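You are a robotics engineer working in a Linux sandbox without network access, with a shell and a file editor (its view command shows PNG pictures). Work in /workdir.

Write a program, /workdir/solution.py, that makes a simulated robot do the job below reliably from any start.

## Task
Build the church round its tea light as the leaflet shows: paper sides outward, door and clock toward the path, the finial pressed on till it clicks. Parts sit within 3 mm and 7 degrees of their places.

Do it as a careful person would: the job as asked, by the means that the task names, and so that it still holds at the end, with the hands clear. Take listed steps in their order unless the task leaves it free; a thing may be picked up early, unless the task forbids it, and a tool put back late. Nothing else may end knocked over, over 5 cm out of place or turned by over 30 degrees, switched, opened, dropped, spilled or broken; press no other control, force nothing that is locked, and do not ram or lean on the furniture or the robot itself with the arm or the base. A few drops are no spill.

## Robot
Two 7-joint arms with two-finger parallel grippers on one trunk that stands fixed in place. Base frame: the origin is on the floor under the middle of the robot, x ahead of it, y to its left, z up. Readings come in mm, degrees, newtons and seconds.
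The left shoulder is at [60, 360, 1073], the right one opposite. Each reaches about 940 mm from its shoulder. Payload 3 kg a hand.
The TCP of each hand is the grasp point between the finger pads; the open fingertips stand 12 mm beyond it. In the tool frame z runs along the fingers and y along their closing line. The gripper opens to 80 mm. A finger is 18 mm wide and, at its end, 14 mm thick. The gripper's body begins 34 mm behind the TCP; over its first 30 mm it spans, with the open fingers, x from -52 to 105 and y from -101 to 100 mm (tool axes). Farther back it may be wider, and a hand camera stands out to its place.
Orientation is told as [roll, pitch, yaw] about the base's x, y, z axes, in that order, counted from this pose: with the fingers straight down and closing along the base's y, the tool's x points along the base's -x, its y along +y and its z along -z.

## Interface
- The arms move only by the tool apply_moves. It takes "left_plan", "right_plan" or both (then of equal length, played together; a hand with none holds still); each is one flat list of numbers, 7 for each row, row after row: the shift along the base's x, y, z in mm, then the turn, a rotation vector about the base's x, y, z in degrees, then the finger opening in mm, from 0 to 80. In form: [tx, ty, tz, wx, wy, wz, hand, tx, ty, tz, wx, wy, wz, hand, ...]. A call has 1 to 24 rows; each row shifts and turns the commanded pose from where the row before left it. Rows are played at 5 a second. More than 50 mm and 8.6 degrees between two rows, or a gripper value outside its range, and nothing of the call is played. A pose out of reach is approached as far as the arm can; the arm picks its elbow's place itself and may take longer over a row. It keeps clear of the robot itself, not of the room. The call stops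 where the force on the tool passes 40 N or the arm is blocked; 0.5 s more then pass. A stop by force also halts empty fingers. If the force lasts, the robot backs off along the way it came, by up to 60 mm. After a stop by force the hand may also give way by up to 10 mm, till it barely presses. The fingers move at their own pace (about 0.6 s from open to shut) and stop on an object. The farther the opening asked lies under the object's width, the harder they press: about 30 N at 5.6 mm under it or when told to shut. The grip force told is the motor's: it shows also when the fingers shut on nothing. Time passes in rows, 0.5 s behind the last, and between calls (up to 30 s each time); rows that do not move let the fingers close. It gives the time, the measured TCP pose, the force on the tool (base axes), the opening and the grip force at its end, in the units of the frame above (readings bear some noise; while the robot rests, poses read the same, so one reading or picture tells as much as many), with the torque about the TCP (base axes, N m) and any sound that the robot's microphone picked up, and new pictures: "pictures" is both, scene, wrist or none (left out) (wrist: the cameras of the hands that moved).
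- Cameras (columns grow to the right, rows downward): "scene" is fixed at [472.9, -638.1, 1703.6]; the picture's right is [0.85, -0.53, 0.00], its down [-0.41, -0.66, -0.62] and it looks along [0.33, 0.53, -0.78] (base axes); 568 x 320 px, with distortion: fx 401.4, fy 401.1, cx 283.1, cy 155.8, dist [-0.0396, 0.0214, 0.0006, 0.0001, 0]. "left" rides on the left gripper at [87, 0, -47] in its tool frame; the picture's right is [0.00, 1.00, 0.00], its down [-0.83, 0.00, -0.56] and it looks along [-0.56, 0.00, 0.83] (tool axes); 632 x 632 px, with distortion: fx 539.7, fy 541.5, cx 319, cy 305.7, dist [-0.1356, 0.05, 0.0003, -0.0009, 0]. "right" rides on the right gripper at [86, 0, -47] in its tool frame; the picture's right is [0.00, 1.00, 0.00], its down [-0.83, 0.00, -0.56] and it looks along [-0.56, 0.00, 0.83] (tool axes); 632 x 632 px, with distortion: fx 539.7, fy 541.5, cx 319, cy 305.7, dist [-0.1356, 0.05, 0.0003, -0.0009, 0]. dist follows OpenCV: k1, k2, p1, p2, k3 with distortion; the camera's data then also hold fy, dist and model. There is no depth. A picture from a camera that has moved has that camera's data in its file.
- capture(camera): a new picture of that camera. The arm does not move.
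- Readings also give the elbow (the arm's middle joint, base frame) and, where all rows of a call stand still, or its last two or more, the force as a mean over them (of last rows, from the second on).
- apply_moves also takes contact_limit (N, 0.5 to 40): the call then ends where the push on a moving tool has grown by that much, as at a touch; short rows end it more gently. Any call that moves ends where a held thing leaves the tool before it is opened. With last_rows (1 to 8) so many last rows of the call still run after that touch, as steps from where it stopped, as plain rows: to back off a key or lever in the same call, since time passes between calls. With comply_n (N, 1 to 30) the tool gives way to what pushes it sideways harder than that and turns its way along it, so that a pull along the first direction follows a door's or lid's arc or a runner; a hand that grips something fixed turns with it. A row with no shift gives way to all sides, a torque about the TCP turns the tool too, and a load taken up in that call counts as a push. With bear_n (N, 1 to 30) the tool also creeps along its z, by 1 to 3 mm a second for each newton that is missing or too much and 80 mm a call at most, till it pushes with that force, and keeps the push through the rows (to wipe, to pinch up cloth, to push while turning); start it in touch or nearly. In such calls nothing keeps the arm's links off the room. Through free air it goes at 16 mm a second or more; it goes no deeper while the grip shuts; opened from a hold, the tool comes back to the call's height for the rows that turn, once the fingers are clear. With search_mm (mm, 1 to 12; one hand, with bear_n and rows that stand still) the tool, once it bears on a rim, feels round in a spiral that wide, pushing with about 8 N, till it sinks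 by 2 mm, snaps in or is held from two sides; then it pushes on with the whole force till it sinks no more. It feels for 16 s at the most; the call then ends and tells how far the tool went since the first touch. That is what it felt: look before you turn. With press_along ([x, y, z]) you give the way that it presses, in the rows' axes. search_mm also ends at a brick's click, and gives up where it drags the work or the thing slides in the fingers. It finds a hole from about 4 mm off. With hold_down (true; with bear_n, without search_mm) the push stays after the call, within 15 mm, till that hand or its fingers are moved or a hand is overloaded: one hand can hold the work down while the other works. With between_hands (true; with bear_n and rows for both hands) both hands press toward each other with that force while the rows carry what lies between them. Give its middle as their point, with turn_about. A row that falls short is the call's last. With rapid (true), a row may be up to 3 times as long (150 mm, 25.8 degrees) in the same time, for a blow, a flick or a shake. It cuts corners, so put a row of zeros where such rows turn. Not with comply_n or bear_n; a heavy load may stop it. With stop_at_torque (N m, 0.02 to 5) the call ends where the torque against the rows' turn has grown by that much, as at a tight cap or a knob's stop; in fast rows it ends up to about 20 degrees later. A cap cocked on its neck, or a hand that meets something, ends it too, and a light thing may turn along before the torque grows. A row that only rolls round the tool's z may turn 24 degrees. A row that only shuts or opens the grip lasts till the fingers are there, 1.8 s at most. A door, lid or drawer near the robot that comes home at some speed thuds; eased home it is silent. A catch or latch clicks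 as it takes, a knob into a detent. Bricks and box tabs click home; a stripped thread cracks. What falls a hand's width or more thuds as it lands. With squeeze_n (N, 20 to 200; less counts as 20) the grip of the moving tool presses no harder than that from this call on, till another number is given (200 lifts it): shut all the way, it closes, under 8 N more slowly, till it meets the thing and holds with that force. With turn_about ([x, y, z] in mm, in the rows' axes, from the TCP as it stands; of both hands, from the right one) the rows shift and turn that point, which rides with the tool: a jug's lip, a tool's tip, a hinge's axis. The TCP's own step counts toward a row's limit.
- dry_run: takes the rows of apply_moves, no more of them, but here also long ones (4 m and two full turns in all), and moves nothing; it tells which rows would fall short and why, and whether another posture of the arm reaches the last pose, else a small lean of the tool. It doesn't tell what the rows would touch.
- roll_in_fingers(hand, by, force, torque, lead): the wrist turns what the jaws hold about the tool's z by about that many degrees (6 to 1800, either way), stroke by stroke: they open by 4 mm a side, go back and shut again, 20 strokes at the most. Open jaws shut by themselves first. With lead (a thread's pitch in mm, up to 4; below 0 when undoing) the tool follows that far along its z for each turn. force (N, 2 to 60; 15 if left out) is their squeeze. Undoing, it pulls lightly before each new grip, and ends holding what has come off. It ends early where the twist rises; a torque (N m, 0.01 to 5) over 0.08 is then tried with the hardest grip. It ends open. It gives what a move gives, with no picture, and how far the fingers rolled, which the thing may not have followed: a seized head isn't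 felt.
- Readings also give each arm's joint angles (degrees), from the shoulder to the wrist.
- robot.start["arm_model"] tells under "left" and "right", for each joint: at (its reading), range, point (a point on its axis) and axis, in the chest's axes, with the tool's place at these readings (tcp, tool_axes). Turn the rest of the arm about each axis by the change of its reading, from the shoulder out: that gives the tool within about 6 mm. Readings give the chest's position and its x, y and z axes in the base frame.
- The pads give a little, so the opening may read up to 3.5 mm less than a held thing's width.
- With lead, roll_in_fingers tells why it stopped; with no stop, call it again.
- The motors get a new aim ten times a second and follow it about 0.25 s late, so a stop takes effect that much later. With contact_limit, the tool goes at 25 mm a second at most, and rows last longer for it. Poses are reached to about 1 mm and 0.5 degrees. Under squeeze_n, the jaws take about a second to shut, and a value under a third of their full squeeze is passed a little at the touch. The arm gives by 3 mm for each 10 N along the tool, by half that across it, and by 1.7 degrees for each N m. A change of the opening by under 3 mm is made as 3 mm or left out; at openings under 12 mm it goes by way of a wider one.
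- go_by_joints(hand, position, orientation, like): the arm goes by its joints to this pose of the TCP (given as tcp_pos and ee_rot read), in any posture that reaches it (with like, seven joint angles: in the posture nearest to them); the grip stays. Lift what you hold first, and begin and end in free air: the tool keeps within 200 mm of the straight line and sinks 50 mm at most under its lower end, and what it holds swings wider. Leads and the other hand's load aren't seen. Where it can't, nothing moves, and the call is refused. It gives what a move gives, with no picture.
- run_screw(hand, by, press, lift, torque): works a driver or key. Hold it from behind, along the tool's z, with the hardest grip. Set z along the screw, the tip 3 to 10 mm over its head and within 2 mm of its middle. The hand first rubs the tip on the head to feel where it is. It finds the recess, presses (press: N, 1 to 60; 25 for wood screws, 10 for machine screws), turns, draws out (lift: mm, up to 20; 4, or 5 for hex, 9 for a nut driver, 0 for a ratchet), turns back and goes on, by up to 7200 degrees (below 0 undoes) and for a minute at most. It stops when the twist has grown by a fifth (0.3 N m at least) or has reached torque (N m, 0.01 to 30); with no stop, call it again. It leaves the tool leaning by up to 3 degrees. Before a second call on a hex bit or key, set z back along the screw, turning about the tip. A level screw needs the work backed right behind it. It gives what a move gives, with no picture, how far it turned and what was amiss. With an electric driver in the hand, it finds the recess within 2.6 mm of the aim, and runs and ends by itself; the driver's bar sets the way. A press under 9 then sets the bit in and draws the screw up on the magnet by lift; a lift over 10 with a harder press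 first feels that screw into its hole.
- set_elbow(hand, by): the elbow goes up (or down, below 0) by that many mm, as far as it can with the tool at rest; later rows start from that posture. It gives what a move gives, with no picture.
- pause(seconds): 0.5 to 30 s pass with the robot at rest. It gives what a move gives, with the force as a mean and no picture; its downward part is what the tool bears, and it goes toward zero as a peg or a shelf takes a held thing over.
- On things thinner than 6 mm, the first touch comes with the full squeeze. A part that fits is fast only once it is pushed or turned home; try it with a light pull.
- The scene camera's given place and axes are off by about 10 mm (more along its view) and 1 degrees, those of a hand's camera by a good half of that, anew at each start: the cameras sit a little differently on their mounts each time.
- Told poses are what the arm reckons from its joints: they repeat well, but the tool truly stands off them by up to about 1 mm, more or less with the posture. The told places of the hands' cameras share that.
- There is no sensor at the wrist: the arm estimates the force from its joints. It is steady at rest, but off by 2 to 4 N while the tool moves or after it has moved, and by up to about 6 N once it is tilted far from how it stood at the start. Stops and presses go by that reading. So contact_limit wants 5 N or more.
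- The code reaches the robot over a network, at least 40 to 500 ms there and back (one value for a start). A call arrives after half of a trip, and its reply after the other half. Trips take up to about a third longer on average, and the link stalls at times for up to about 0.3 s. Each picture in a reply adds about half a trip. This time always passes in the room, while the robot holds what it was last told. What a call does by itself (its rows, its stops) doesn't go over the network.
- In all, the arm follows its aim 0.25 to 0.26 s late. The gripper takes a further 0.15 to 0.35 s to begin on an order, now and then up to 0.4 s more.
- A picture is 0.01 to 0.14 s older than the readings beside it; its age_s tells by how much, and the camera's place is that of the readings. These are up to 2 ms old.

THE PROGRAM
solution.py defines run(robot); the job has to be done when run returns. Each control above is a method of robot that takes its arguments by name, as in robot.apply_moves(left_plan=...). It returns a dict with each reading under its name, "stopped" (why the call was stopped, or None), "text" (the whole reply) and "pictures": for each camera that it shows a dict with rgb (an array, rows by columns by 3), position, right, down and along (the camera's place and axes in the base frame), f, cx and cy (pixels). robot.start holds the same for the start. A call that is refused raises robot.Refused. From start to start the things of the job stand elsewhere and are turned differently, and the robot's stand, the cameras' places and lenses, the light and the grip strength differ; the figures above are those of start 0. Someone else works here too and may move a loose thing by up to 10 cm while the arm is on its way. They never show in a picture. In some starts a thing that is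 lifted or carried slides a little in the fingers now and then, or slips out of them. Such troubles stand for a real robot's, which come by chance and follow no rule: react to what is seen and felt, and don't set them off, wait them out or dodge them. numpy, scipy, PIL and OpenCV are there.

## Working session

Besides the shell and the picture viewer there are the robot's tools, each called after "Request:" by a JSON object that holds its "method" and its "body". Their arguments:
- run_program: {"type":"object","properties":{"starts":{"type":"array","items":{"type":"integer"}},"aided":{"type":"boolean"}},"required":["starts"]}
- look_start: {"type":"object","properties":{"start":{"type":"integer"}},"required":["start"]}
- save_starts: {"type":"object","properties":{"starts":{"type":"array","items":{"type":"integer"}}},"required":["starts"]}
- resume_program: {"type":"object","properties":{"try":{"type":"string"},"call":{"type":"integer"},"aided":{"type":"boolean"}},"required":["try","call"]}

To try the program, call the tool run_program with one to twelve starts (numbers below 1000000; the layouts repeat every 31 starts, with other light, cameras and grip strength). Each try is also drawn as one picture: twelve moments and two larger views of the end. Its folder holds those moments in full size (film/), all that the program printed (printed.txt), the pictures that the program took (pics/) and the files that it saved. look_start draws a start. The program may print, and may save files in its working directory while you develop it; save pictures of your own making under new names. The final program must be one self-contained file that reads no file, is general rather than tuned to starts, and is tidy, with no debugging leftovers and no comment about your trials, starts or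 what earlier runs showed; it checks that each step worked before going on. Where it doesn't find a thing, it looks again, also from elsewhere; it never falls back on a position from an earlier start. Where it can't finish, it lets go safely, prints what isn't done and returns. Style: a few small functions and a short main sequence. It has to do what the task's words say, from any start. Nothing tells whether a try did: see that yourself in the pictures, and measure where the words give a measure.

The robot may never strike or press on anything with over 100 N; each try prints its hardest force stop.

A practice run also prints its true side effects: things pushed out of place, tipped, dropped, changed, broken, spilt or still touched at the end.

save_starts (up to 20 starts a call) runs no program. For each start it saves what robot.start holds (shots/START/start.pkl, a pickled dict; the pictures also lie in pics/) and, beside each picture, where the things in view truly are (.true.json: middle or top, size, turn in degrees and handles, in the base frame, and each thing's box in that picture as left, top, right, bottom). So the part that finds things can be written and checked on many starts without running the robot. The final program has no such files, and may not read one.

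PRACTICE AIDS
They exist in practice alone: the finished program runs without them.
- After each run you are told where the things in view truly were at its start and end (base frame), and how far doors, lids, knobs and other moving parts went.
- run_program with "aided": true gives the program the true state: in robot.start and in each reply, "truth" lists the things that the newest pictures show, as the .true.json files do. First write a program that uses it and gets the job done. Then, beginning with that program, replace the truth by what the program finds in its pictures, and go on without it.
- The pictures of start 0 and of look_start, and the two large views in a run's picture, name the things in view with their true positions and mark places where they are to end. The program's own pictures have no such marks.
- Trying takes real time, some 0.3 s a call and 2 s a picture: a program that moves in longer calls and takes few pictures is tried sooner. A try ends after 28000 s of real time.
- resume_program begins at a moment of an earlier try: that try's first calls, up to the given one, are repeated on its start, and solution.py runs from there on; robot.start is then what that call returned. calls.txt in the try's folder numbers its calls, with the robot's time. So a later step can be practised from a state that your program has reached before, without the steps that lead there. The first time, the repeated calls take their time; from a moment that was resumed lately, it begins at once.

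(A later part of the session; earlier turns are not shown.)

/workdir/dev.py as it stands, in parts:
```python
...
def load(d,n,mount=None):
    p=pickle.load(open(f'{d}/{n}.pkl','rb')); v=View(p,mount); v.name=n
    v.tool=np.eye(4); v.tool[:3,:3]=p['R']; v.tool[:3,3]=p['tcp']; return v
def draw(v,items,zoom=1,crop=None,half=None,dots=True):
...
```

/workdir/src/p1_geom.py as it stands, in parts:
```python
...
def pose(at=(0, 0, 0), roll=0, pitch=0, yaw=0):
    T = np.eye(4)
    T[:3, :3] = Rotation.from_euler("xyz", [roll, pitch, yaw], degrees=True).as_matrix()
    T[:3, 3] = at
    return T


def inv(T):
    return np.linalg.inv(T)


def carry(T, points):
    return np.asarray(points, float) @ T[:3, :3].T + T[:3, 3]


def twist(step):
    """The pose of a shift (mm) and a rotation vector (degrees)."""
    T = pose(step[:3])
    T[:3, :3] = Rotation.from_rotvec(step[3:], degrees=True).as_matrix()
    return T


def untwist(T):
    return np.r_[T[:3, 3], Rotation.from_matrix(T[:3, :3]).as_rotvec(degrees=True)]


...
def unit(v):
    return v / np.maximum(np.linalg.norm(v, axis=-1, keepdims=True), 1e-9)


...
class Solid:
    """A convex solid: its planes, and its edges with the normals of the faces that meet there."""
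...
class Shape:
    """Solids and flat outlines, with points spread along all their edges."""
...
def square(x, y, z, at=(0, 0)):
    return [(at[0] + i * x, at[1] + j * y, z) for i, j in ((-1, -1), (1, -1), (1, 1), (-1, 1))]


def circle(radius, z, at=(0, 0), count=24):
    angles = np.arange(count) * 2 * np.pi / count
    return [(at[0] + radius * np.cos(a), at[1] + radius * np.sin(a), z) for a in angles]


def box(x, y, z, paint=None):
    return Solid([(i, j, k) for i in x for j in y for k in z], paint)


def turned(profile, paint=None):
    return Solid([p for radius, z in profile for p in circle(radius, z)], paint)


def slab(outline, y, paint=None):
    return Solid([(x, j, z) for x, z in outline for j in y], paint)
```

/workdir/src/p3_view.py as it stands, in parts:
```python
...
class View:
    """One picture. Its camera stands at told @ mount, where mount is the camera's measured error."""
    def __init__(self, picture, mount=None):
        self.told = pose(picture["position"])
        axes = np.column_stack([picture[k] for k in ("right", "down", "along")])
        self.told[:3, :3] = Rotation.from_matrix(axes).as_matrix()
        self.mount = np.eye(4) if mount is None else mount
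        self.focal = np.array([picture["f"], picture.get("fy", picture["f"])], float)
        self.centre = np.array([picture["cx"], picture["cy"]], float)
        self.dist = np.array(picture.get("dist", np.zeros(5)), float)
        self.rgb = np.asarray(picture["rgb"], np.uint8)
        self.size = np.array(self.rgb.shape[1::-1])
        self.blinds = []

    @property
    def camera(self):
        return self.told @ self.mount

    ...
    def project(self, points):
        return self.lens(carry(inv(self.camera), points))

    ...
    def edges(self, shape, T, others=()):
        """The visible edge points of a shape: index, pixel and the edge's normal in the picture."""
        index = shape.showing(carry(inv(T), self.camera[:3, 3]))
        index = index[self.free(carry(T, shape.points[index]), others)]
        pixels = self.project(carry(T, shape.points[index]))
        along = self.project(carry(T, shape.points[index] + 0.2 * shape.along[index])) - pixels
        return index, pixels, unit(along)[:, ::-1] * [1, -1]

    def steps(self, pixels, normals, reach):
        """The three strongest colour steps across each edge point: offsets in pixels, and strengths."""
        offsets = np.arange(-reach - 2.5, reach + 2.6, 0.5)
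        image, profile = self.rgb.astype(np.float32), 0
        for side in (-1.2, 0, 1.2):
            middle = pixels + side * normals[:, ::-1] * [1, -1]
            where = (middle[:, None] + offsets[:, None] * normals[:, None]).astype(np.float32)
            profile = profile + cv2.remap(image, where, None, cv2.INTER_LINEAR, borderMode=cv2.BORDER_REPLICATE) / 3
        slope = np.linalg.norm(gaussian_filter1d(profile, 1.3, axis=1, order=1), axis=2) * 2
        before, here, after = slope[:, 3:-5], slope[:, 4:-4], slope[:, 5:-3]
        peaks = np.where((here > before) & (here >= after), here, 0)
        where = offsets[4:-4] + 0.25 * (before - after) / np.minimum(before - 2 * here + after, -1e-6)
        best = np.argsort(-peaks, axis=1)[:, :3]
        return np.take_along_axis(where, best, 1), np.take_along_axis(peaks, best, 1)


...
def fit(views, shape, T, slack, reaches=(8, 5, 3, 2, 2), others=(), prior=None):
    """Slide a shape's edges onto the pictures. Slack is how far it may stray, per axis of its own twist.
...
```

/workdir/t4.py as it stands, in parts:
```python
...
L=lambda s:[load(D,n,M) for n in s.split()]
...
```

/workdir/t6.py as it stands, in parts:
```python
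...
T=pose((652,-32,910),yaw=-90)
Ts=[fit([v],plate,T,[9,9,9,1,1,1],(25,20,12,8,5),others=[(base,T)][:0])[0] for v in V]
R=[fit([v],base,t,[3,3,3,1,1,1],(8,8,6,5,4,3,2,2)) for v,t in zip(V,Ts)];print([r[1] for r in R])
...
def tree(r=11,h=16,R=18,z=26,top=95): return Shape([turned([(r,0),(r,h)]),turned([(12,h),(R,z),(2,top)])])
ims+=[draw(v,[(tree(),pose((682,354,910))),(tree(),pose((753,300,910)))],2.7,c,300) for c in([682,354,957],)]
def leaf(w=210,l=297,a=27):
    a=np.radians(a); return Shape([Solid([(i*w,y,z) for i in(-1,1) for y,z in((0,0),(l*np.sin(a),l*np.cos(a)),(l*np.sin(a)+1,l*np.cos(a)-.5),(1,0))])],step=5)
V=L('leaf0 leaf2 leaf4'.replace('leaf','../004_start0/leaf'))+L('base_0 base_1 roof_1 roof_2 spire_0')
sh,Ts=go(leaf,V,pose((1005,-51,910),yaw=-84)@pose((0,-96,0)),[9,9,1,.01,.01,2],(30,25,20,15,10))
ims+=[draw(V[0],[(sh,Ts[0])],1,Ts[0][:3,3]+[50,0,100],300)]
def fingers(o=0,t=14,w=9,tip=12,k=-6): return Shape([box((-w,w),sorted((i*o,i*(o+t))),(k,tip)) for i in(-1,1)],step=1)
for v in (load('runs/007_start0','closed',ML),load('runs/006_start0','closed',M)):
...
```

View /workdir/my/a.png

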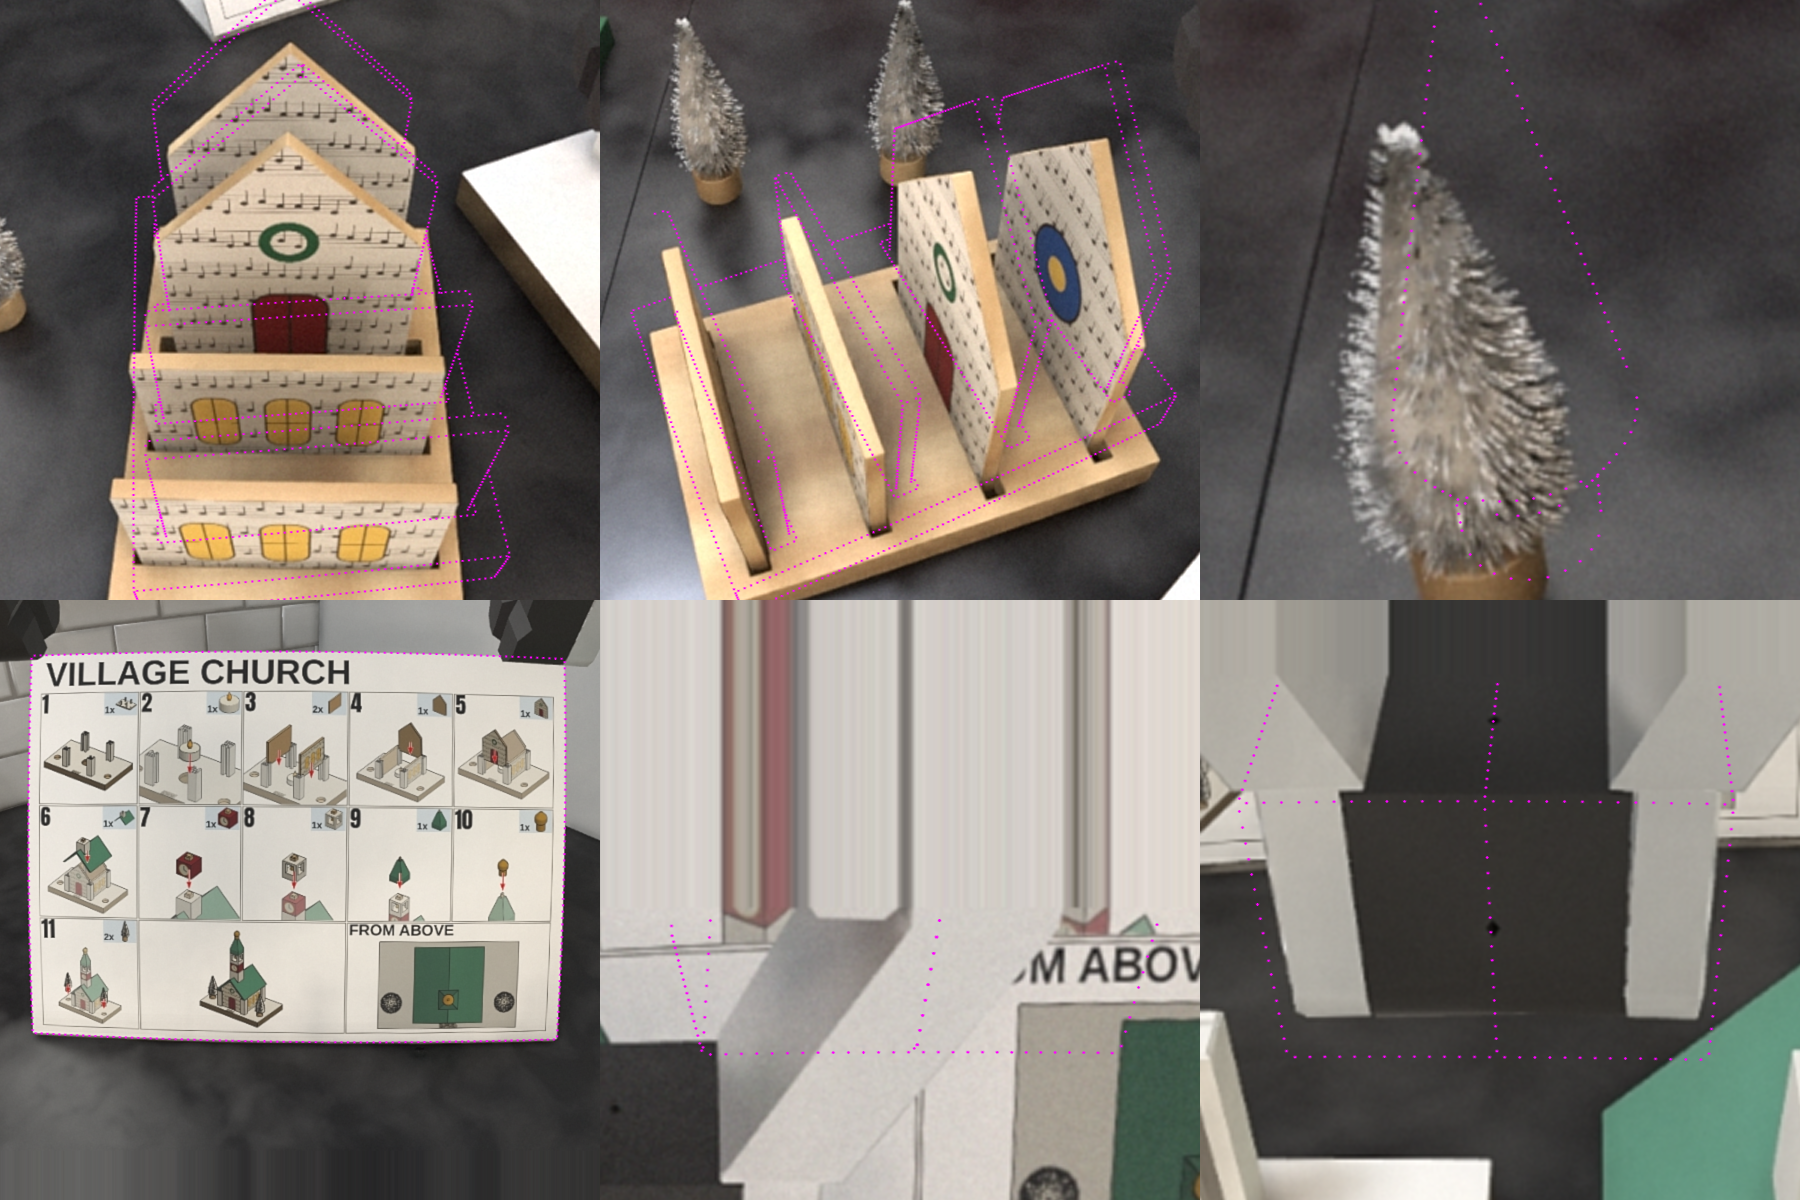

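```bash
cd /workdir; python3 - <<'E'
s=open('src/p3_view.py').read()
s=s.replace("""        self.blinds = []
""","""        self.blinds = []
        self.grains = {}
""")
s=s.replace('''    def steps(self''','''    def grain(self, blur):
        """Per pixel, the direction of the colour steps near it as a doubled-angle vector of length 0 to 1."""
        if blur not in self.grains:
            image = cv2.GaussianBlur(np.sqrt(self.rgb.astype(np.float32) + 20) * 24, (0, 0), 1.0)
            x, y = (cv2.Sobel(image, -1, *axis, scale=1 / 8) for axis in ((1, 0), (0, 1)))
            tensor = np.dstack([(x * x - y * y).sum(2), (2 * x * y).sum(2), (x * x + y * y).sum(2)])
            tensor = cv2.GaussianBlur(tensor[..., :2] / (tensor[..., 2:] + 20), (0, 0), blur)
            self.grains[blur] = tensor * max(1, blur / 1.5)
        return self.grains[blur]

    def steps(self''')
s+='''

def grid(*spans):
    """All twists within the half widths given per axis as (half width, step)."""
    axes = [np.linspace(-half, half, 2 * int(np.ceil(half / step)) + 1) if half else [0] for half, step in spans]
    return np.stack(np.meshgrid(*axes + [[0]] * (6 - len(axes))), -1).reshape(-1, 6).astype(float)


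def search(views, shape, guesses, twists, blur=2.0, others=(), keep=3):
    """The poses, among the guesses moved by the small twists, whose edges lie best along the pictures' edges."""
    found = []
    for T in guesses:
        total, count = np.zeros(len(twists)), 0
        for view in views:
            index, pixels, normals = view.edges(shape, T, others)
            some = np.unique(np.linspace(0, len(index) - 1, min(len(index), 160)).astype(int))
            index, pixels, (x, y) = index[some], pixels[some], normals[some].T
            moves = [view.project(carry(T @ twist(0.5 * axis), shape.points[index])) - pixels for axis in np.eye(6)]
            where = np.rint(pixels + np.tensordot(twists, np.array(moves) / 0.5, 1)).astype(int).clip(0, view.size - 1)
            grain = view.grain(blur)[where[..., 1], where[..., 0]]
            total += grain[..., 0] @ (x * x - y * y) + grain[..., 1] @ (2 * x * y)
            count += len(index)
        for _ in range(keep):
            best = total.argmax()
            found.append((total[best] / (count + 10), T @ twist(twists[best])))
            total[np.linalg.norm(twists - twists[best], axis=1) < 3] = -1e3
    return [T for _, T in sorted(found, key=lambda pair: -pair[0])[:keep]]


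def best_fit(views, shape, starts, slack, others=(), reaches=(6, 4, 3, 2, 2)):
    return max((fit(views, shape, T, slack, reaches, others) for T in starts), key=lambda pair: pair[1])
'''
open('src/p3_view.py','w').write(s)
s=open('t6.py').read()
a=s.index('Ts=[fit([v],plate');b=s.index('def res')
s=s[:a]+'''import time;t0=time.time()
R=[best_fit([v],base,search([v],base,[T],grid((15,2),(15,2),(12,4),(0,1),(0,1),(2,1)),3),[3,3,3,1,1,1],reaches=(8,6,4,3,2,2)) for v in V];print([r[1] for r in R],time.time()-t0)
'''+s[b:]
s=s.replace("V=L('leaf0","V=L('leaf0") 
a=s.index('def leaf');b=s.index('def fingers')
s=s[:a]+"ims+=[draw(v,[(tree(),pose((753,300,910)))],2.7,c,300) for c in([753,300,957],)]\n"+s[b:]
open('t6.py','w').write(s)
E
python3 t6.py
```

```text
[0.8886328725038403, 0.8100303951367781, 0.9330543933054394, 0.9073900841908326] 1.2285900115966797
[-4.91  8.06 -4.53  0.02  0.74 -0.51 -0.62  0.11 -0.44  0.17]
[[ 0.18  0.09 -0.11  0.    0.35 -0.07]
 [-0.36  0.16 -0.   -0.05  0.15  0.15]
 [ 0.14 -0.26  0.17 -0.2   0.21  0.11]
 [ 0.04  0.   -0.06  0.03  0.05 -0.2 ]]
w=58.08(0.01) d=82.28(0.02) h=17.66(0.09) sw=51.12(0.03) sd=4.12(0.02) ww=47.99(0.02) wh=66.55(0.09) gw=44.14(0.02) ge=73.75(0.09) gh=117.85(0.09) p=42.02(0.01) t=2.97(0.01) | rms 0.28 share 0.95
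w=58.06(0.02) d=82.40(0.03) h=17.61(0.08) sw=51.10(0.04) sd=4.10(0.02) ww=48.04(0.03) wh=66.36(0.07) gw=44.13(0.02) ge=73.64(0.07) gh=117.76(0.06) p=42.05(0.01) t=3.02(0.01) | rms 0.2 share 0.95
holder [655.14 206.57 909.85] -114.97682981175285
```

View /workdir/my/a.png

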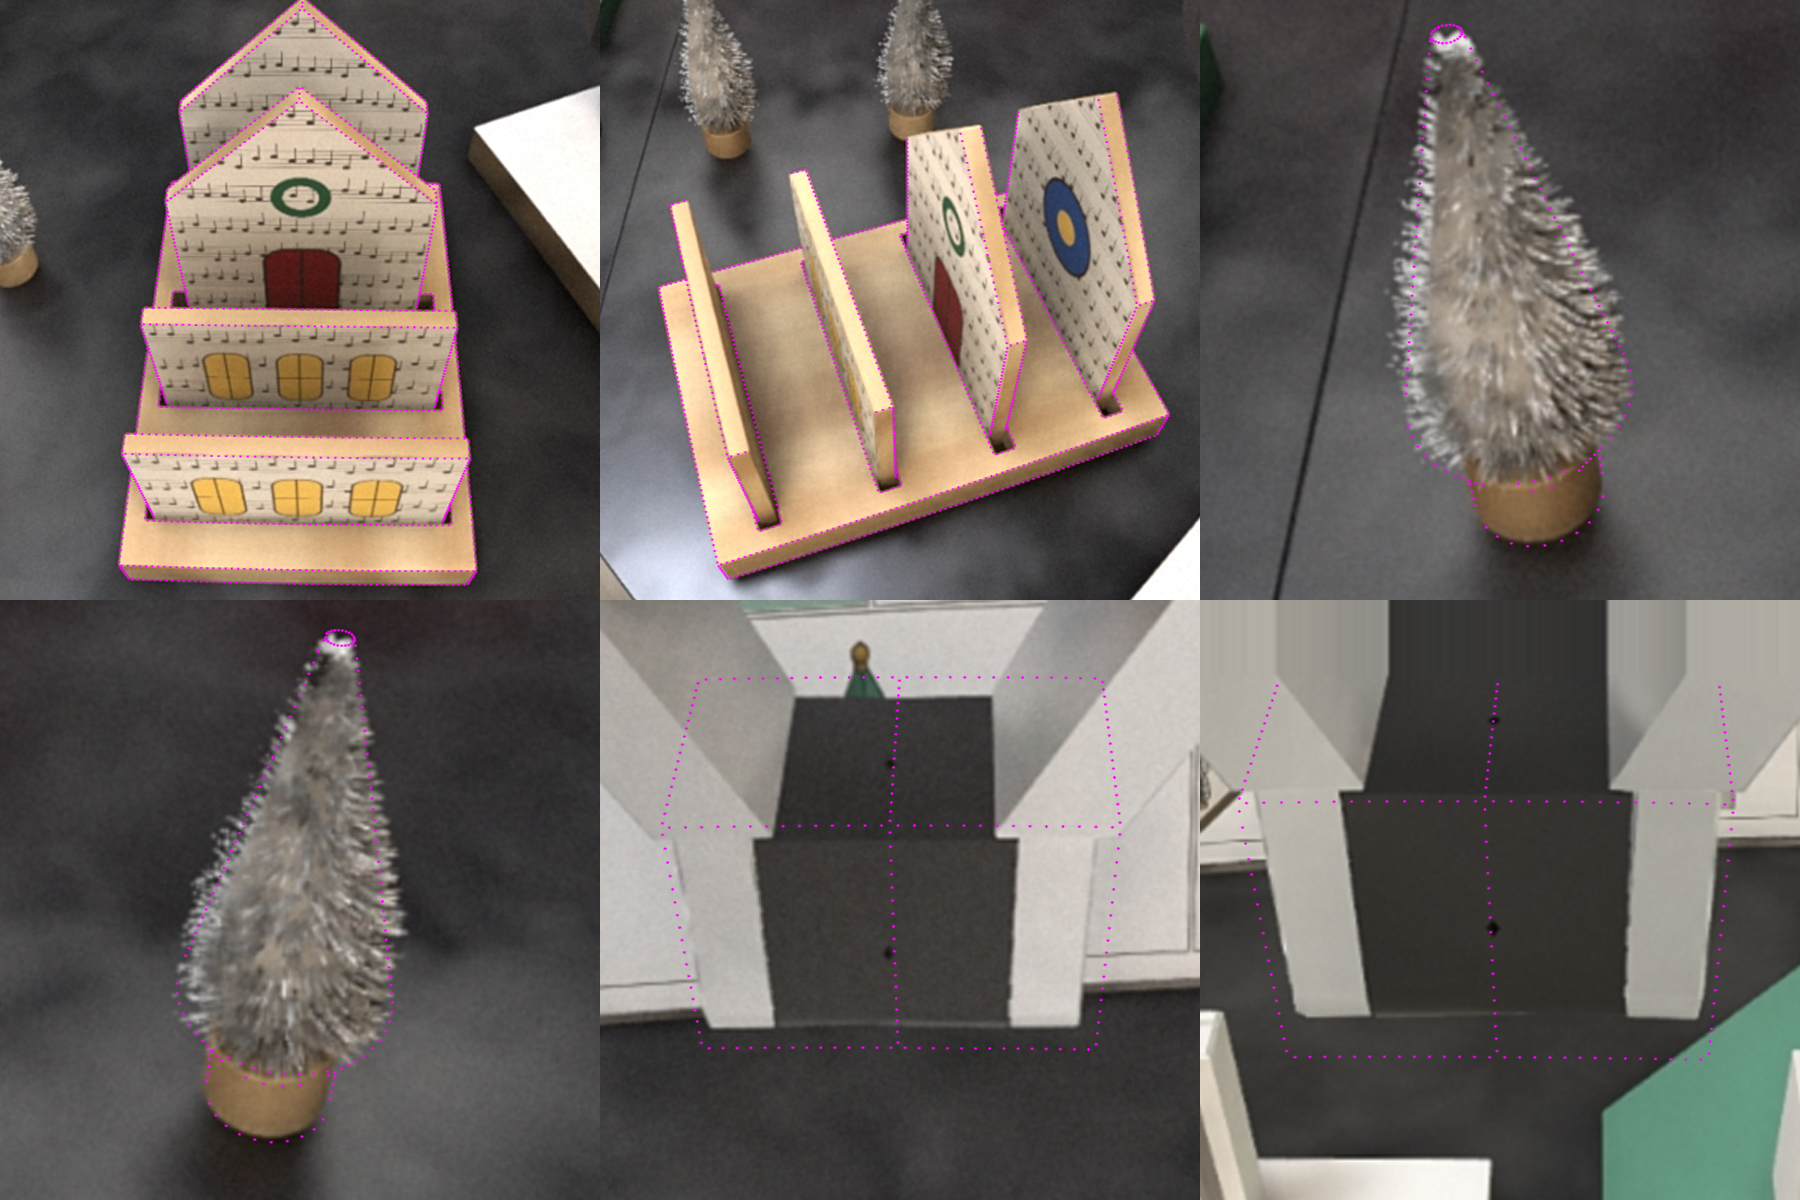

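```bash
cd /workdir; cat > src/p2_kit.py <<'E'
# ---------------------------------------------------------------- the kit and the hand, in their own frames
# A part's origin is the middle of its underside; its front (paper, clock, path) faces -y.

UP = np.array([0.0, 0.0, 1.0])
DOWN = pose(pitch=180)
SLOTS = (-63, -21, 21, 63)
STUB = -24.7


def chamfered(x, y, z, cut, paint):
    x, y = sorted(x), sorted(y)
    top = [(i, j, z[1]) for i in (x[0] + cut, x[1] - cut) for j in (y[0] + cut, y[1] - cut)]
    return Solid([(i, j, k) for i in x for j in y for k in (z[0], z[1] - cut)] + top, paint)


def peg(z, y=0):
    return chamfered((-6, 6), (y - 6, y + 6), (z, z + 8), 1.5, "wood")


def base_shape():
    inner, groove, outer, across = (-9, -3.35), (-3.35, 3.35), (3.35, 9), (-9, 9)
    bars = ((groove, groove), (inner, inner), (outer, (-9, 3.35)), (across, outer))
    posts = [chamfered(i * (48 + np.array(x)), j * (52 + np.array(y)), (20, 82.2), 1.2, "white")
             for i in (-1, 1) for j in (-1, 1) for x, y in bars]
    holes = [circle(19.7, 20, count=40), circle(11.55, 20, (-98, -30)), circle(11.55, 20, (98, -30))]
    return Shape([box((-120, 120), (-75, 75), (0.4, 20), "white")] + posts, [(np.array(h), UP) for h in holes], 4)


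def roof_shape():
    halves = [slab([(0, 60), (i * 59.9, 0), (i * 53.7, 0), (0, 53.7)], (-66, 66), "green") for i in (-1, 1)]
    stub = [slab([(0, 59.9), (i * 17, 43), (i * 17, 83), (0, 83)], (STUB - 17, STUB + 17), "white") for i in (-1, 1)]
    return Shape(halves + stub + [peg(83, STUB)], step=2.5)


def block_shape(height, paint):
    return Shape([box((-17, 17), (-17, 17), (0, height), paint), peg(height)], step=1.5)


BASE = base_shape()
ROOF = roof_shape()
HOLDER = Shape([box((-58, 58), (-82.5, 82.5), (0, 18), "wood")], step=3)
WALL = Shape([box((-48, 48), (-3, 3), (0, 66), "paper")])
GABLE = Shape([slab([(-44, 0), (44, 0), (44, 74), (0, 118), (-44, 74)], (-3, 3), "paper")])
CLOCK = block_shape(30, "red")
BELFRY = block_shape(40, "white")
SPIRE = Shape([Solid(square(17, 17, 0) + square(17, 17, 16.6) + square(5, 5, 55), "green"),
               turned([(2.5, 55), (2.5, 61.5), (1, 63)], "wood")], step=1.5)
FINIAL = Shape([turned([(7, 0), (7, 11)], "gold"),
                turned([(7, 11), (9.5, 14.2), (9.5, 21.7), (2.2, 30)], "gold")], step=1)
TEA_LIGHT = Shape([turned([(19, 0), (19, 18)], "white"), turned([(2.5, 18), (4.5, 24), (0.7, 36)], "gold")], step=1.5)
TREE = Shape([turned([(10.9, 0), (10.9, 16)], "wood"), turned([(12, 16), (18, 26), (2, 95)], "bristle")], step=2)
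LEAFLET = Shape([Solid([(x, y, z) for x in (-210, 210) for y, z in ((0, 5.5), (150, 265.5), (152, 264), (2, 4))],
                       "white")], step=8)


@functools.lru_cache(None)
def hand_shape(opening, whole=True):
    """The fingers at an opening and, if whole, the gripper's body, its camera and the wrist."""
    solids = []
    for side in (-1, 1):
        def level(half, near, far, z):
            return [(x, side * (opening / 2 + y), z) for x in (-half, half) for y in (near, far)]
        solids += [Solid(level(9, 0, 14, 12) + level(9, 0, 15, -6.5)),
                   Solid(level(10, 6, 16, -6.5) + level(11, 12, 28, -25) + level(11, 12, 28, -34))]
    if whole:
        solids += [Solid(square(20, 101, -34) + square(31, 104, -100) + square(31, 95, -150)),
                   box((-52, -26), (-19, 19), (-84, -44)),
                   slab([(71, -62), (91, -45), (108, -64), (92, -83), (25, -104), (25, -90)], (-18, 18))]
    return Shape(solids, step=5)
E
sed -i '1i import functools' src/p1_geom.py
cat > src/p5_arm.py <<'E'
# ---------------------------------------------------------------- arms


class Trouble(Exception):
    """A step did not go as planned."""


class Chain:
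    """An arm's kinematics, for many postures at once."""

    def __init__(self, model, chest):
        self.zero = np.array(model["at"], float)
        self.points = carry(chest, model["point"])
        self.axes = unit(np.array(model["axis"], float)) @ chest[:3, :3].T
        self.home = pose(carry(chest, model["tcp"]))
        self.home[:3, :3] = chest[:3, :3] @ Rotation.from_matrix(np.array(model["tool_axes"]).T).as_matrix()
        low, high = np.array(model["range"], float).T
        self.low = np.maximum(low + 5, [-160, -70, -65, 33, -115, -20, -360])
        self.high = np.minimum(high - 5, [160, 85, 65, 165, 115, 170, 360])

    def forward(self, joints):
        """Tool poses, and the points and axes of the joints."""
        turn, shift, points, axes = np.eye(3)[None], np.zeros((len(joints), 3)), [], []
        for angle, point, axis in zip((joints - self.zero).T, self.points, self.axes):
            points.append(turn @ point + shift)
            axes.append(turn @ axis + 0 * shift)
            turn = turn @ Rotation.from_rotvec(np.outer(angle, axis), degrees=True).as_matrix()
            shift = points[-1] - turn @ point
        tools = np.tile(np.eye(4), (len(joints), 1, 1))
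        tools[:, :3, :3], tools[:, :3, 3] = turn, shift
        return tools @ self.home, np.stack(points, 1), np.stack(axes, 1)

    def follow(self, targets, joints, rounds=16):
        """Postures for the targets, reached from the given ones, and which of them got there."""
        joints, reached, busy = np.array(joints, float), np.zeros(len(targets), bool), np.arange(len(targets))
        for _ in range(rounds):
            now, wanted = joints[busy], targets[busy]
            tools, points, axes = self.forward(now)
            turn = Rotation.from_matrix(wanted[:, :3, :3] @ tools[:, :3, :3].transpose(0, 2, 1))
            error = np.hstack([wanted[:, :3, 3] - tools[:, :3, 3], 3 * turn.as_rotvec(degrees=True)])
            reached[busy] = np.linalg.norm(error, axis=1) < 0.5
            slopes = np.concatenate([np.radians(np.cross(axes, tools[:, None, :3, 3] - points)), 3 * axes], 2)
            ease = np.tile([1, 1, 0.15, 1, 0.6, 1, 1], (len(now), 1))
            for _ in range(2):
                eased = slopes * ease[..., None]
                step = (eased @ np.linalg.solve(slopes.transpose(0, 2, 1) @ eased + 0.1 * np.eye(6),
                                                error[..., None]))[..., 0]
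                ease[((now >= self.high) & (step > 0)) | ((now <= self.low) & (step < 0))] = 1e-4
            step *= np.minimum(1, 25 / (abs(step).max(1, keepdims=True) + 1e-9))
            joints[busy] = np.where(reached[busy, None], now, np.clip(now + step, self.low, self.high))
            busy = busy[~reached[busy]]
            if not len(busy):
                break
        return joints, reached

    def strain(self, joints):
        """How awkward postures are: near their limits, stretched or twisted."""
        room = np.minimum(joints - self.low, self.high - joints)
        return (np.clip(1 - room / 20, 0, 1) ** 2).sum(1) * 2 + (joints[:, 2] / 50) ** 2 + (joints[:, 4] / 90) ** 2

    def solve(self, targets):
        """The easiest posture for each target and its strain, which is infinite where there is none."""
        reach = targets[:, :3, 3] - 200 * targets[:, :3, 2] - self.points[0]
        swing = np.degrees(np.arctan2(reach[:, 1], reach[:, 0])) * np.sign(self.axes[0, 2])
        options = []
        for wrist in (-160, -45, 70):
            seeds = np.tile([0, 20, 0, 90, 0, 70, wrist], (len(targets), 1)) + np.outer(swing, np.eye(7)[0])
            joints, reached = self.follow(targets, seeds, 24)
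            options.append(np.column_stack([joints, np.where(reached, self.strain(joints), np.inf)]))
        options = np.array(options)
        best = options[options[..., 7].argmin(0), np.arange(len(targets))]
        return best[:, :7], best[:, 7]


class Arm:
    """One arm with its gripper and camera. It keeps track of the pose that it was told to take (aim)."""

    def __init__(self, robot, name):
        self.robot, self.name, self.side = robot, name, 1 if name == "left" else -1
        chest = pose(robot.start["chest position"])
        chest[:3, :3] = Rotation.from_matrix(np.array(robot.start["chest axes"]).T).as_matrix()
        self.chain = Chain(robot.start["arm_model"][name], chest)
        self.mount, self.calibrated, self.load, self.hold = np.eye(4), False, None, None
        self.aim, self.doubt = None, np.inf
        self.read(robot.start)
        self.grip = min(80.0, self.opening)

    def read(self, reply):
        self.reply = reply
        self.tool = pose(reply[f"{self.name}_tcp_pos"], *reply[f"{self.name}_ee_rot"]) @ DOWN
        self.joints = np.array(reply[f"{self.name}_joint angles"], float)
        self.opening = float(reply[f"{self.name}_opening"])
        self.force = np.array(reply[f"{self.name}_contact_force"], float)
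        if reply["stopped"] or "out of reach" in reply["text"] or self.doubt == np.inf:
            self.aim, self.doubt = self.tool.copy(), 1.0
        else:
            self.aim = self.aim @ twist(untwist(inv(self.aim) @ self.tool) * self.doubt / (1 + self.doubt))
            self.doubt = self.doubt / (1 + self.doubt) + 0.02

    def play(self, rows, **options):
        plan = [float(value) for row in rows for value in (*row, self.grip)]
        self.read(self.robot.apply_moves(**{f"{self.name}_plan": plan}, **options))
        return not self.reply["stopped"]

    def move(self, T, pace=30.0, **options):
        """Go straight to a pose at pace mm a row; False if the move was stopped."""
        turn = Rotation.from_matrix(T[:3, :3] @ self.aim[:3, :3].T).as_rotvec(degrees=True)
        way = np.r_[T[:3, 3] - self.aim[:3, 3], turn]
        count = max(1, int(np.ceil(max(np.linalg.norm(way[:3]) / pace, np.linalg.norm(turn) / min(7, pace / 2)))))
        for done in range(0, count, 24):
            rows = min(24, count - done)
            self.aim[:3, 3] += way[:3] * rows / count
            self.aim[:3, :3] = twist(way * rows / count)[:3, :3] @ self.aim[:3, :3]
            if not self.play([way / count] * rows, **options):
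                return False
        return True

    def swing(self, T, joints):
        angles = Rotation.from_matrix((T @ DOWN)[:3, :3]).as_euler("xyz", degrees=True)
        self.aim = T.copy()
        self.read(self.robot.go_by_joints(hand=self.name, position=T[:3, 3].tolist(), orientation=angles.tolist(),
                                          like=joints.tolist()))
        return not self.reply["stopped"]

    def set_grip(self, opening, **options):
        self.grip = float(np.clip(opening, 0, 80))
        self.play([np.zeros(6)], **options)

    def look(self):
        self.play([np.zeros(6)] * 2, pictures="wrist")
        picture = self.reply["pictures"].get(self.name) or self.robot.capture(camera=self.name)["pictures"][self.name]
        view = View(picture, self.mount)
        view.tool = self.tool
        view.blinds = [(hand_shape(round(self.opening), False), inv(view.told) @ self.tool)]
        return view
E
cat > build.py <<'E'
import sys,glob
parts=sorted(glob.glob('/workdir/src/p*.py'))
lim=sys.argv[2] if len(sys.argv)>2 else '9'
txt='\n\n'.join(open(f).read().rstrip('\n')+'\n' for f in parts if f.split('/')[-1][1]<=lim)
if len(sys.argv)>1 and sys.argv[1]!='-': txt+='\n\n'+open(sys.argv[1]).read()
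open('/workdir/solution.py','w').write(txt)
compile(txt,'solution.py','exec');print(len(txt.split('\n')),'lines')
E
cat > x_survey.py <<'E'
import pickle
def run(robot):
    arms={n:Arm(robot,n) for n in('left','right')}
    out={'survey':[],'cal':[],'truth':[]}
    def keep(k,a):
        v=a.look();p=dict(a.reply['pictures'][a.name]);p['tool']=a.tool;p['hand']=a.name;p['opening']=a.opening;out[k].append(p)
        out['truth']+=a.reply.get('truth',[])
    def goto(a,T):
        q,c=a.chain.solve(T[None]);
        if c[0]==np.inf: print('no ik',a.name,T[:3,3]);return False
        try: a.swing(T,q[0])
        except robot.Refused as e: print('refused',str(e)[:150]);return False
        return True
    out['truth']+=robot.start['truth']
    b=[t for t in robot.start['truth'] if t['name']=='church base'][0]
    B=pose(b['centre'][:2]+[910],yaw=b['yaw']);odd=b['centre'][1]<-300
    def park(a): goto(a,pose((330,a.side*520,1300))@DOWN)
    for a in arms.values(): a.move(pose((0,0,1300-a.tool[2,3]))@a.tool)
    park(arms['left'])
    for n in('right','left'):
        a=arms[n]
        for az in ((8,28,48,68,88) if odd and n=='right' else (8,28)):
            if goto(a,pose(yaw=a.side*az)@pose((560,0,1300),pitch=8)@DOWN): keep('survey',a)
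        if not(odd and n=='left'):
            d=B[:3,3]-a.chain.points[0];az=np.degrees(np.arctan2(d[1],d[0]))
            for yaw,tilt in((0,-25),(-a.side*-70,0),(-a.side*40,0),(-a.side*140,0)):
                if goto(a,pose(B[:3,3]+[0,0,40],0,tilt,az+yaw)@DOWN@pose((70,0,-185))): keep('cal',a)
        park(a)
    pickle.dump(out,open('survey.pkl','wb'))
E
python3 build.py x_survey.py
```

```text
535 lines
```

Request:
{"method": "run_program", "body": {"starts": [0,19], "aided": true}}

```text
start 0: the program ran to its end; ended at 52 s after 27 calls; force stops 0; side effects: none; picture: runs/008_start0/film.png
truly, at the start (base frame, mm): church base middle [652.0, -32.0, 951.0], turned -90.0 degrees; battery tea light middle [562.0, -196.0, 928.0], turned 26.0 degrees; window wall middle [598.0, 233.0, 949.0], turned -115.0 degrees; window wall middle [636.0, 215.0, 949.0], turned -115.0 degrees; red door gable middle [674.0, 197.0, 975.0], turned -115.0 degrees; blue window gable middle [712.0, 180.0, 975.0], turned -115.0 degrees; church roof middle [705.0, -244.0, 955.0], turned -90.0 degrees; clock block middle [767.0, -363.0, 929.0], turned 34.0 degrees; belfry middle [632.0, -359.0, 934.0], turned 50.0 degrees; spire middle [896.0, -335.0, 941.0], turned -126.0 degrees; snowy tree middle [682.0, 354.0, 957.0], turned 13.0 degrees; snowy tree middle [753.0, 300.0, 957.0], turned 166.0 degrees; finial middle [818.0, -332.0, 919.0], turned -25.0 degrees; wall holder middle [655.0, 206.0, 919.0], turned -115.0 degrees; leaflet middle [1005.0, -51.0, 1043.0], turned -84.0 degrees
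truly, at the end (base frame, mm): church base middle [652.0, -32.0, 951.0], turned -90.0 degrees; battery tea light middle [562.0, -196.0, 928.0], turned 26.0 degrees; window wall middle [598.0, 233.0, 949.0], turned -115.0 degrees; window wall middle [636.0, 215.0, 949.0], turned -115.0 degrees; red door gable middle [674.0, 197.0, 975.0], turned -115.0 degrees; blue window gable middle [712.0, 180.0, 975.0], turned -115.0 degrees; church roof middle [705.0, -244.0, 955.0], turned -90.0 degrees; clock block middle [767.0, -363.0, 929.0], turned 34.0 degrees; belfry middle [632.0, -359.0, 934.0], turned 50.0 degrees; spire middle [896.0, -335.0, 941.0], turned -126.0 degrees; snowy tree middle [682.0, 354.0, 957.0], turned 13.0 degrees; snowy tree middle [753.0, 300.0, 957.0], turned 166.0 degrees; finial middle [818.0, -332.0, 919.0], turned -25.0 degrees; red mailer front wall middle [325.0, 558.0, 911.0], turned to 0.0 degrees (shut 90.0, open 0.0); red mailer right front ear middle [409.0, 475.0, 911.0], turned to -0.0 degrees (shut 90.0, open 0.0); red mailer middle [387.0, 620.0, 911.0], turned -45.0 degrees
truly, parts that move: red mailer right outer wall turns from 90 (shut) to 0 (open) degrees: -0 at the start, -0 to -0 on the way, -0 at the end; red mailer front wall turns from 90 (shut) to 0 (open) degrees: 0 at the start, 0 to 0 on the way, 0 at the end; red mailer right front ear turns from 90 (shut) to 0 (open) degrees: -0 at the start, -0 to -0 on the way, -0 at the end
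no ik left [ 721.55243297  -24.096895   1135.        ]

start 19: the program ran to its end; ended at 46 s after 25 calls; force stops 0; side effects: none; picture: runs/008_start19/film.png
truly, at the start (base frame, mm): church base middle [338.0, -483.0, 951.0], turned -135.0 degrees; battery tea light middle [171.0, -559.0, 928.0], turned -90.0 degrees; window wall middle [456.0, -286.0, 949.0], turned -146.0 degrees; window wall middle [480.0, -321.0, 949.0], turned -146.0 degrees; red door gable middle [503.0, -355.0, 975.0], turned -146.0 degrees; blue window gable middle [527.0, -390.0, 975.0], turned -146.0 degrees; church roof middle [267.0, -682.0, 955.0], turned -140.0 degrees; clock block middle [286.0, -825.0, 929.0], turned 119.0 degrees; belfry middle [164.0, -858.0, 934.0], turned -171.0 degrees; spire middle [90.0, -638.0, 941.0], turned -28.0 degrees; snowy tree middle [738.0, -358.0, 957.0], turned -83.0 degrees; snowy tree middle [630.0, -304.0, 957.0], turned -43.0 degrees; red mailer right front ear middle [525.0, 46.0, 911.0], turned to -0.0 degrees (shut 90.0, open 0.0); house ornament middle [540.0, -140.0, 919.0], turned -85.0 degrees; red mailer right inner wall middle [612.0, -42.0, 911.0], turned to 0.0 degrees (shut 90.0, open 0.0); red mailer right wall top middle [612.0, -5.0, 911.0], turned to 0.0 degrees (shut 90.0, open 0.0)
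truly, at the end (base frame, mm): church base middle [338.0, -483.0, 951.0], turned -135.0 degrees; battery tea light middle [171.0, -559.0, 928.0], turned -90.0 degrees; window wall middle [456.0, -286.0, 949.0], turned -146.0 degrees; window wall middle [480.0, -321.0, 949.0], turned -146.0 degrees; red door gable middle [503.0, -355.0, 975.0], turned -146.0 degrees; blue window gable middle [527.0, -390.0, 975.0], turned -146.0 degrees; church roof middle [267.0, -682.0, 955.0], turned -140.0 degrees; clock block middle [286.0, -825.0, 929.0], turned 119.0 degrees; belfry middle [164.0, -858.0, 934.0], turned -171.0 degrees; spire middle [90.0, -638.0, 941.0], turned -28.0 degrees; snowy tree middle [738.0, -358.0, 957.0], turned -83.0 degrees; snowy tree middle [630.0, -304.0, 957.0], turned -43.0 degrees; leaflet middle [565.0, -726.0, 1043.0], turned -121.0 degrees
truly, parts that move: red mailer right front ear turns from 90 (shut) to 0 (open) degrees: -0 at the start, -0 to -0 on the way, -0 at the end; red mailer right inner wall turns from 90 (shut) to 0 (open) degrees: 0 at the start, 0 to 0 on the way, 0 at the end; red mailer right wall top turns from 90 (shut) to 0 (open) degrees: 0 at the start, 0 to 0 on the way, 0 at the end; red mailer right outer wall turns from 90 (shut) to 0 (open) degrees: -0 at the start, -0 to -0 on the way, -0 at the end; red mailer front wall turns from 90 (shut) to 0 (open) degrees: 0 at the start, 0 to 0 on the way, 0 at the end; red mailer left front ear turns from 90 (shut) to 0 (open) degrees: -0 at the start, -0 to -0 on the way, -0 at the end; red mailer left outer wall turns from 90 (shut) to 0 (open) degrees: -0 at the start, -0 to -0 on the way, -0 at the end; red mailer left wall top turns from 90 (shut) to 0 (open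) degrees: 0 at the start, 0 to 0 on the way, 0 at the end
no ik right [ 208.47709422 -425.71370942 1088.08366228]
```

```bash
cd /workdir; ls runs; for d in $(ls -d runs/* | tail -2); do cat $d/printed.txt; done; python3 -c "
import pickle,glob,cv2,numpy as np
ims=[]
for d in sorted(glob.glob('runs/*/survey.pkl')):
    o=pickle.load(open(d,'rb'));ims+=[cv2.resize(p['rgb'][::-1,::-1,::-1],(380,380),interpolation=cv2.INTER_AREA) for p in o['survey']+o['cal'][:4]]
ims=(ims+[ims[0]*0]*5)[:20]
cv2.imwrite('my/a.png',np.vstack([np.hstack(ims[i:i+5]) for i in range(0,20,5)]))"
```

```text
002_start1
004_start0
005_start0
006_start0
007_start0
008_start0
008_start19
no ik left [ 721.55243297  -24.096895   1135.        ]
no ik right [ 208.47709422 -425.71370942 1088.08366228]
```

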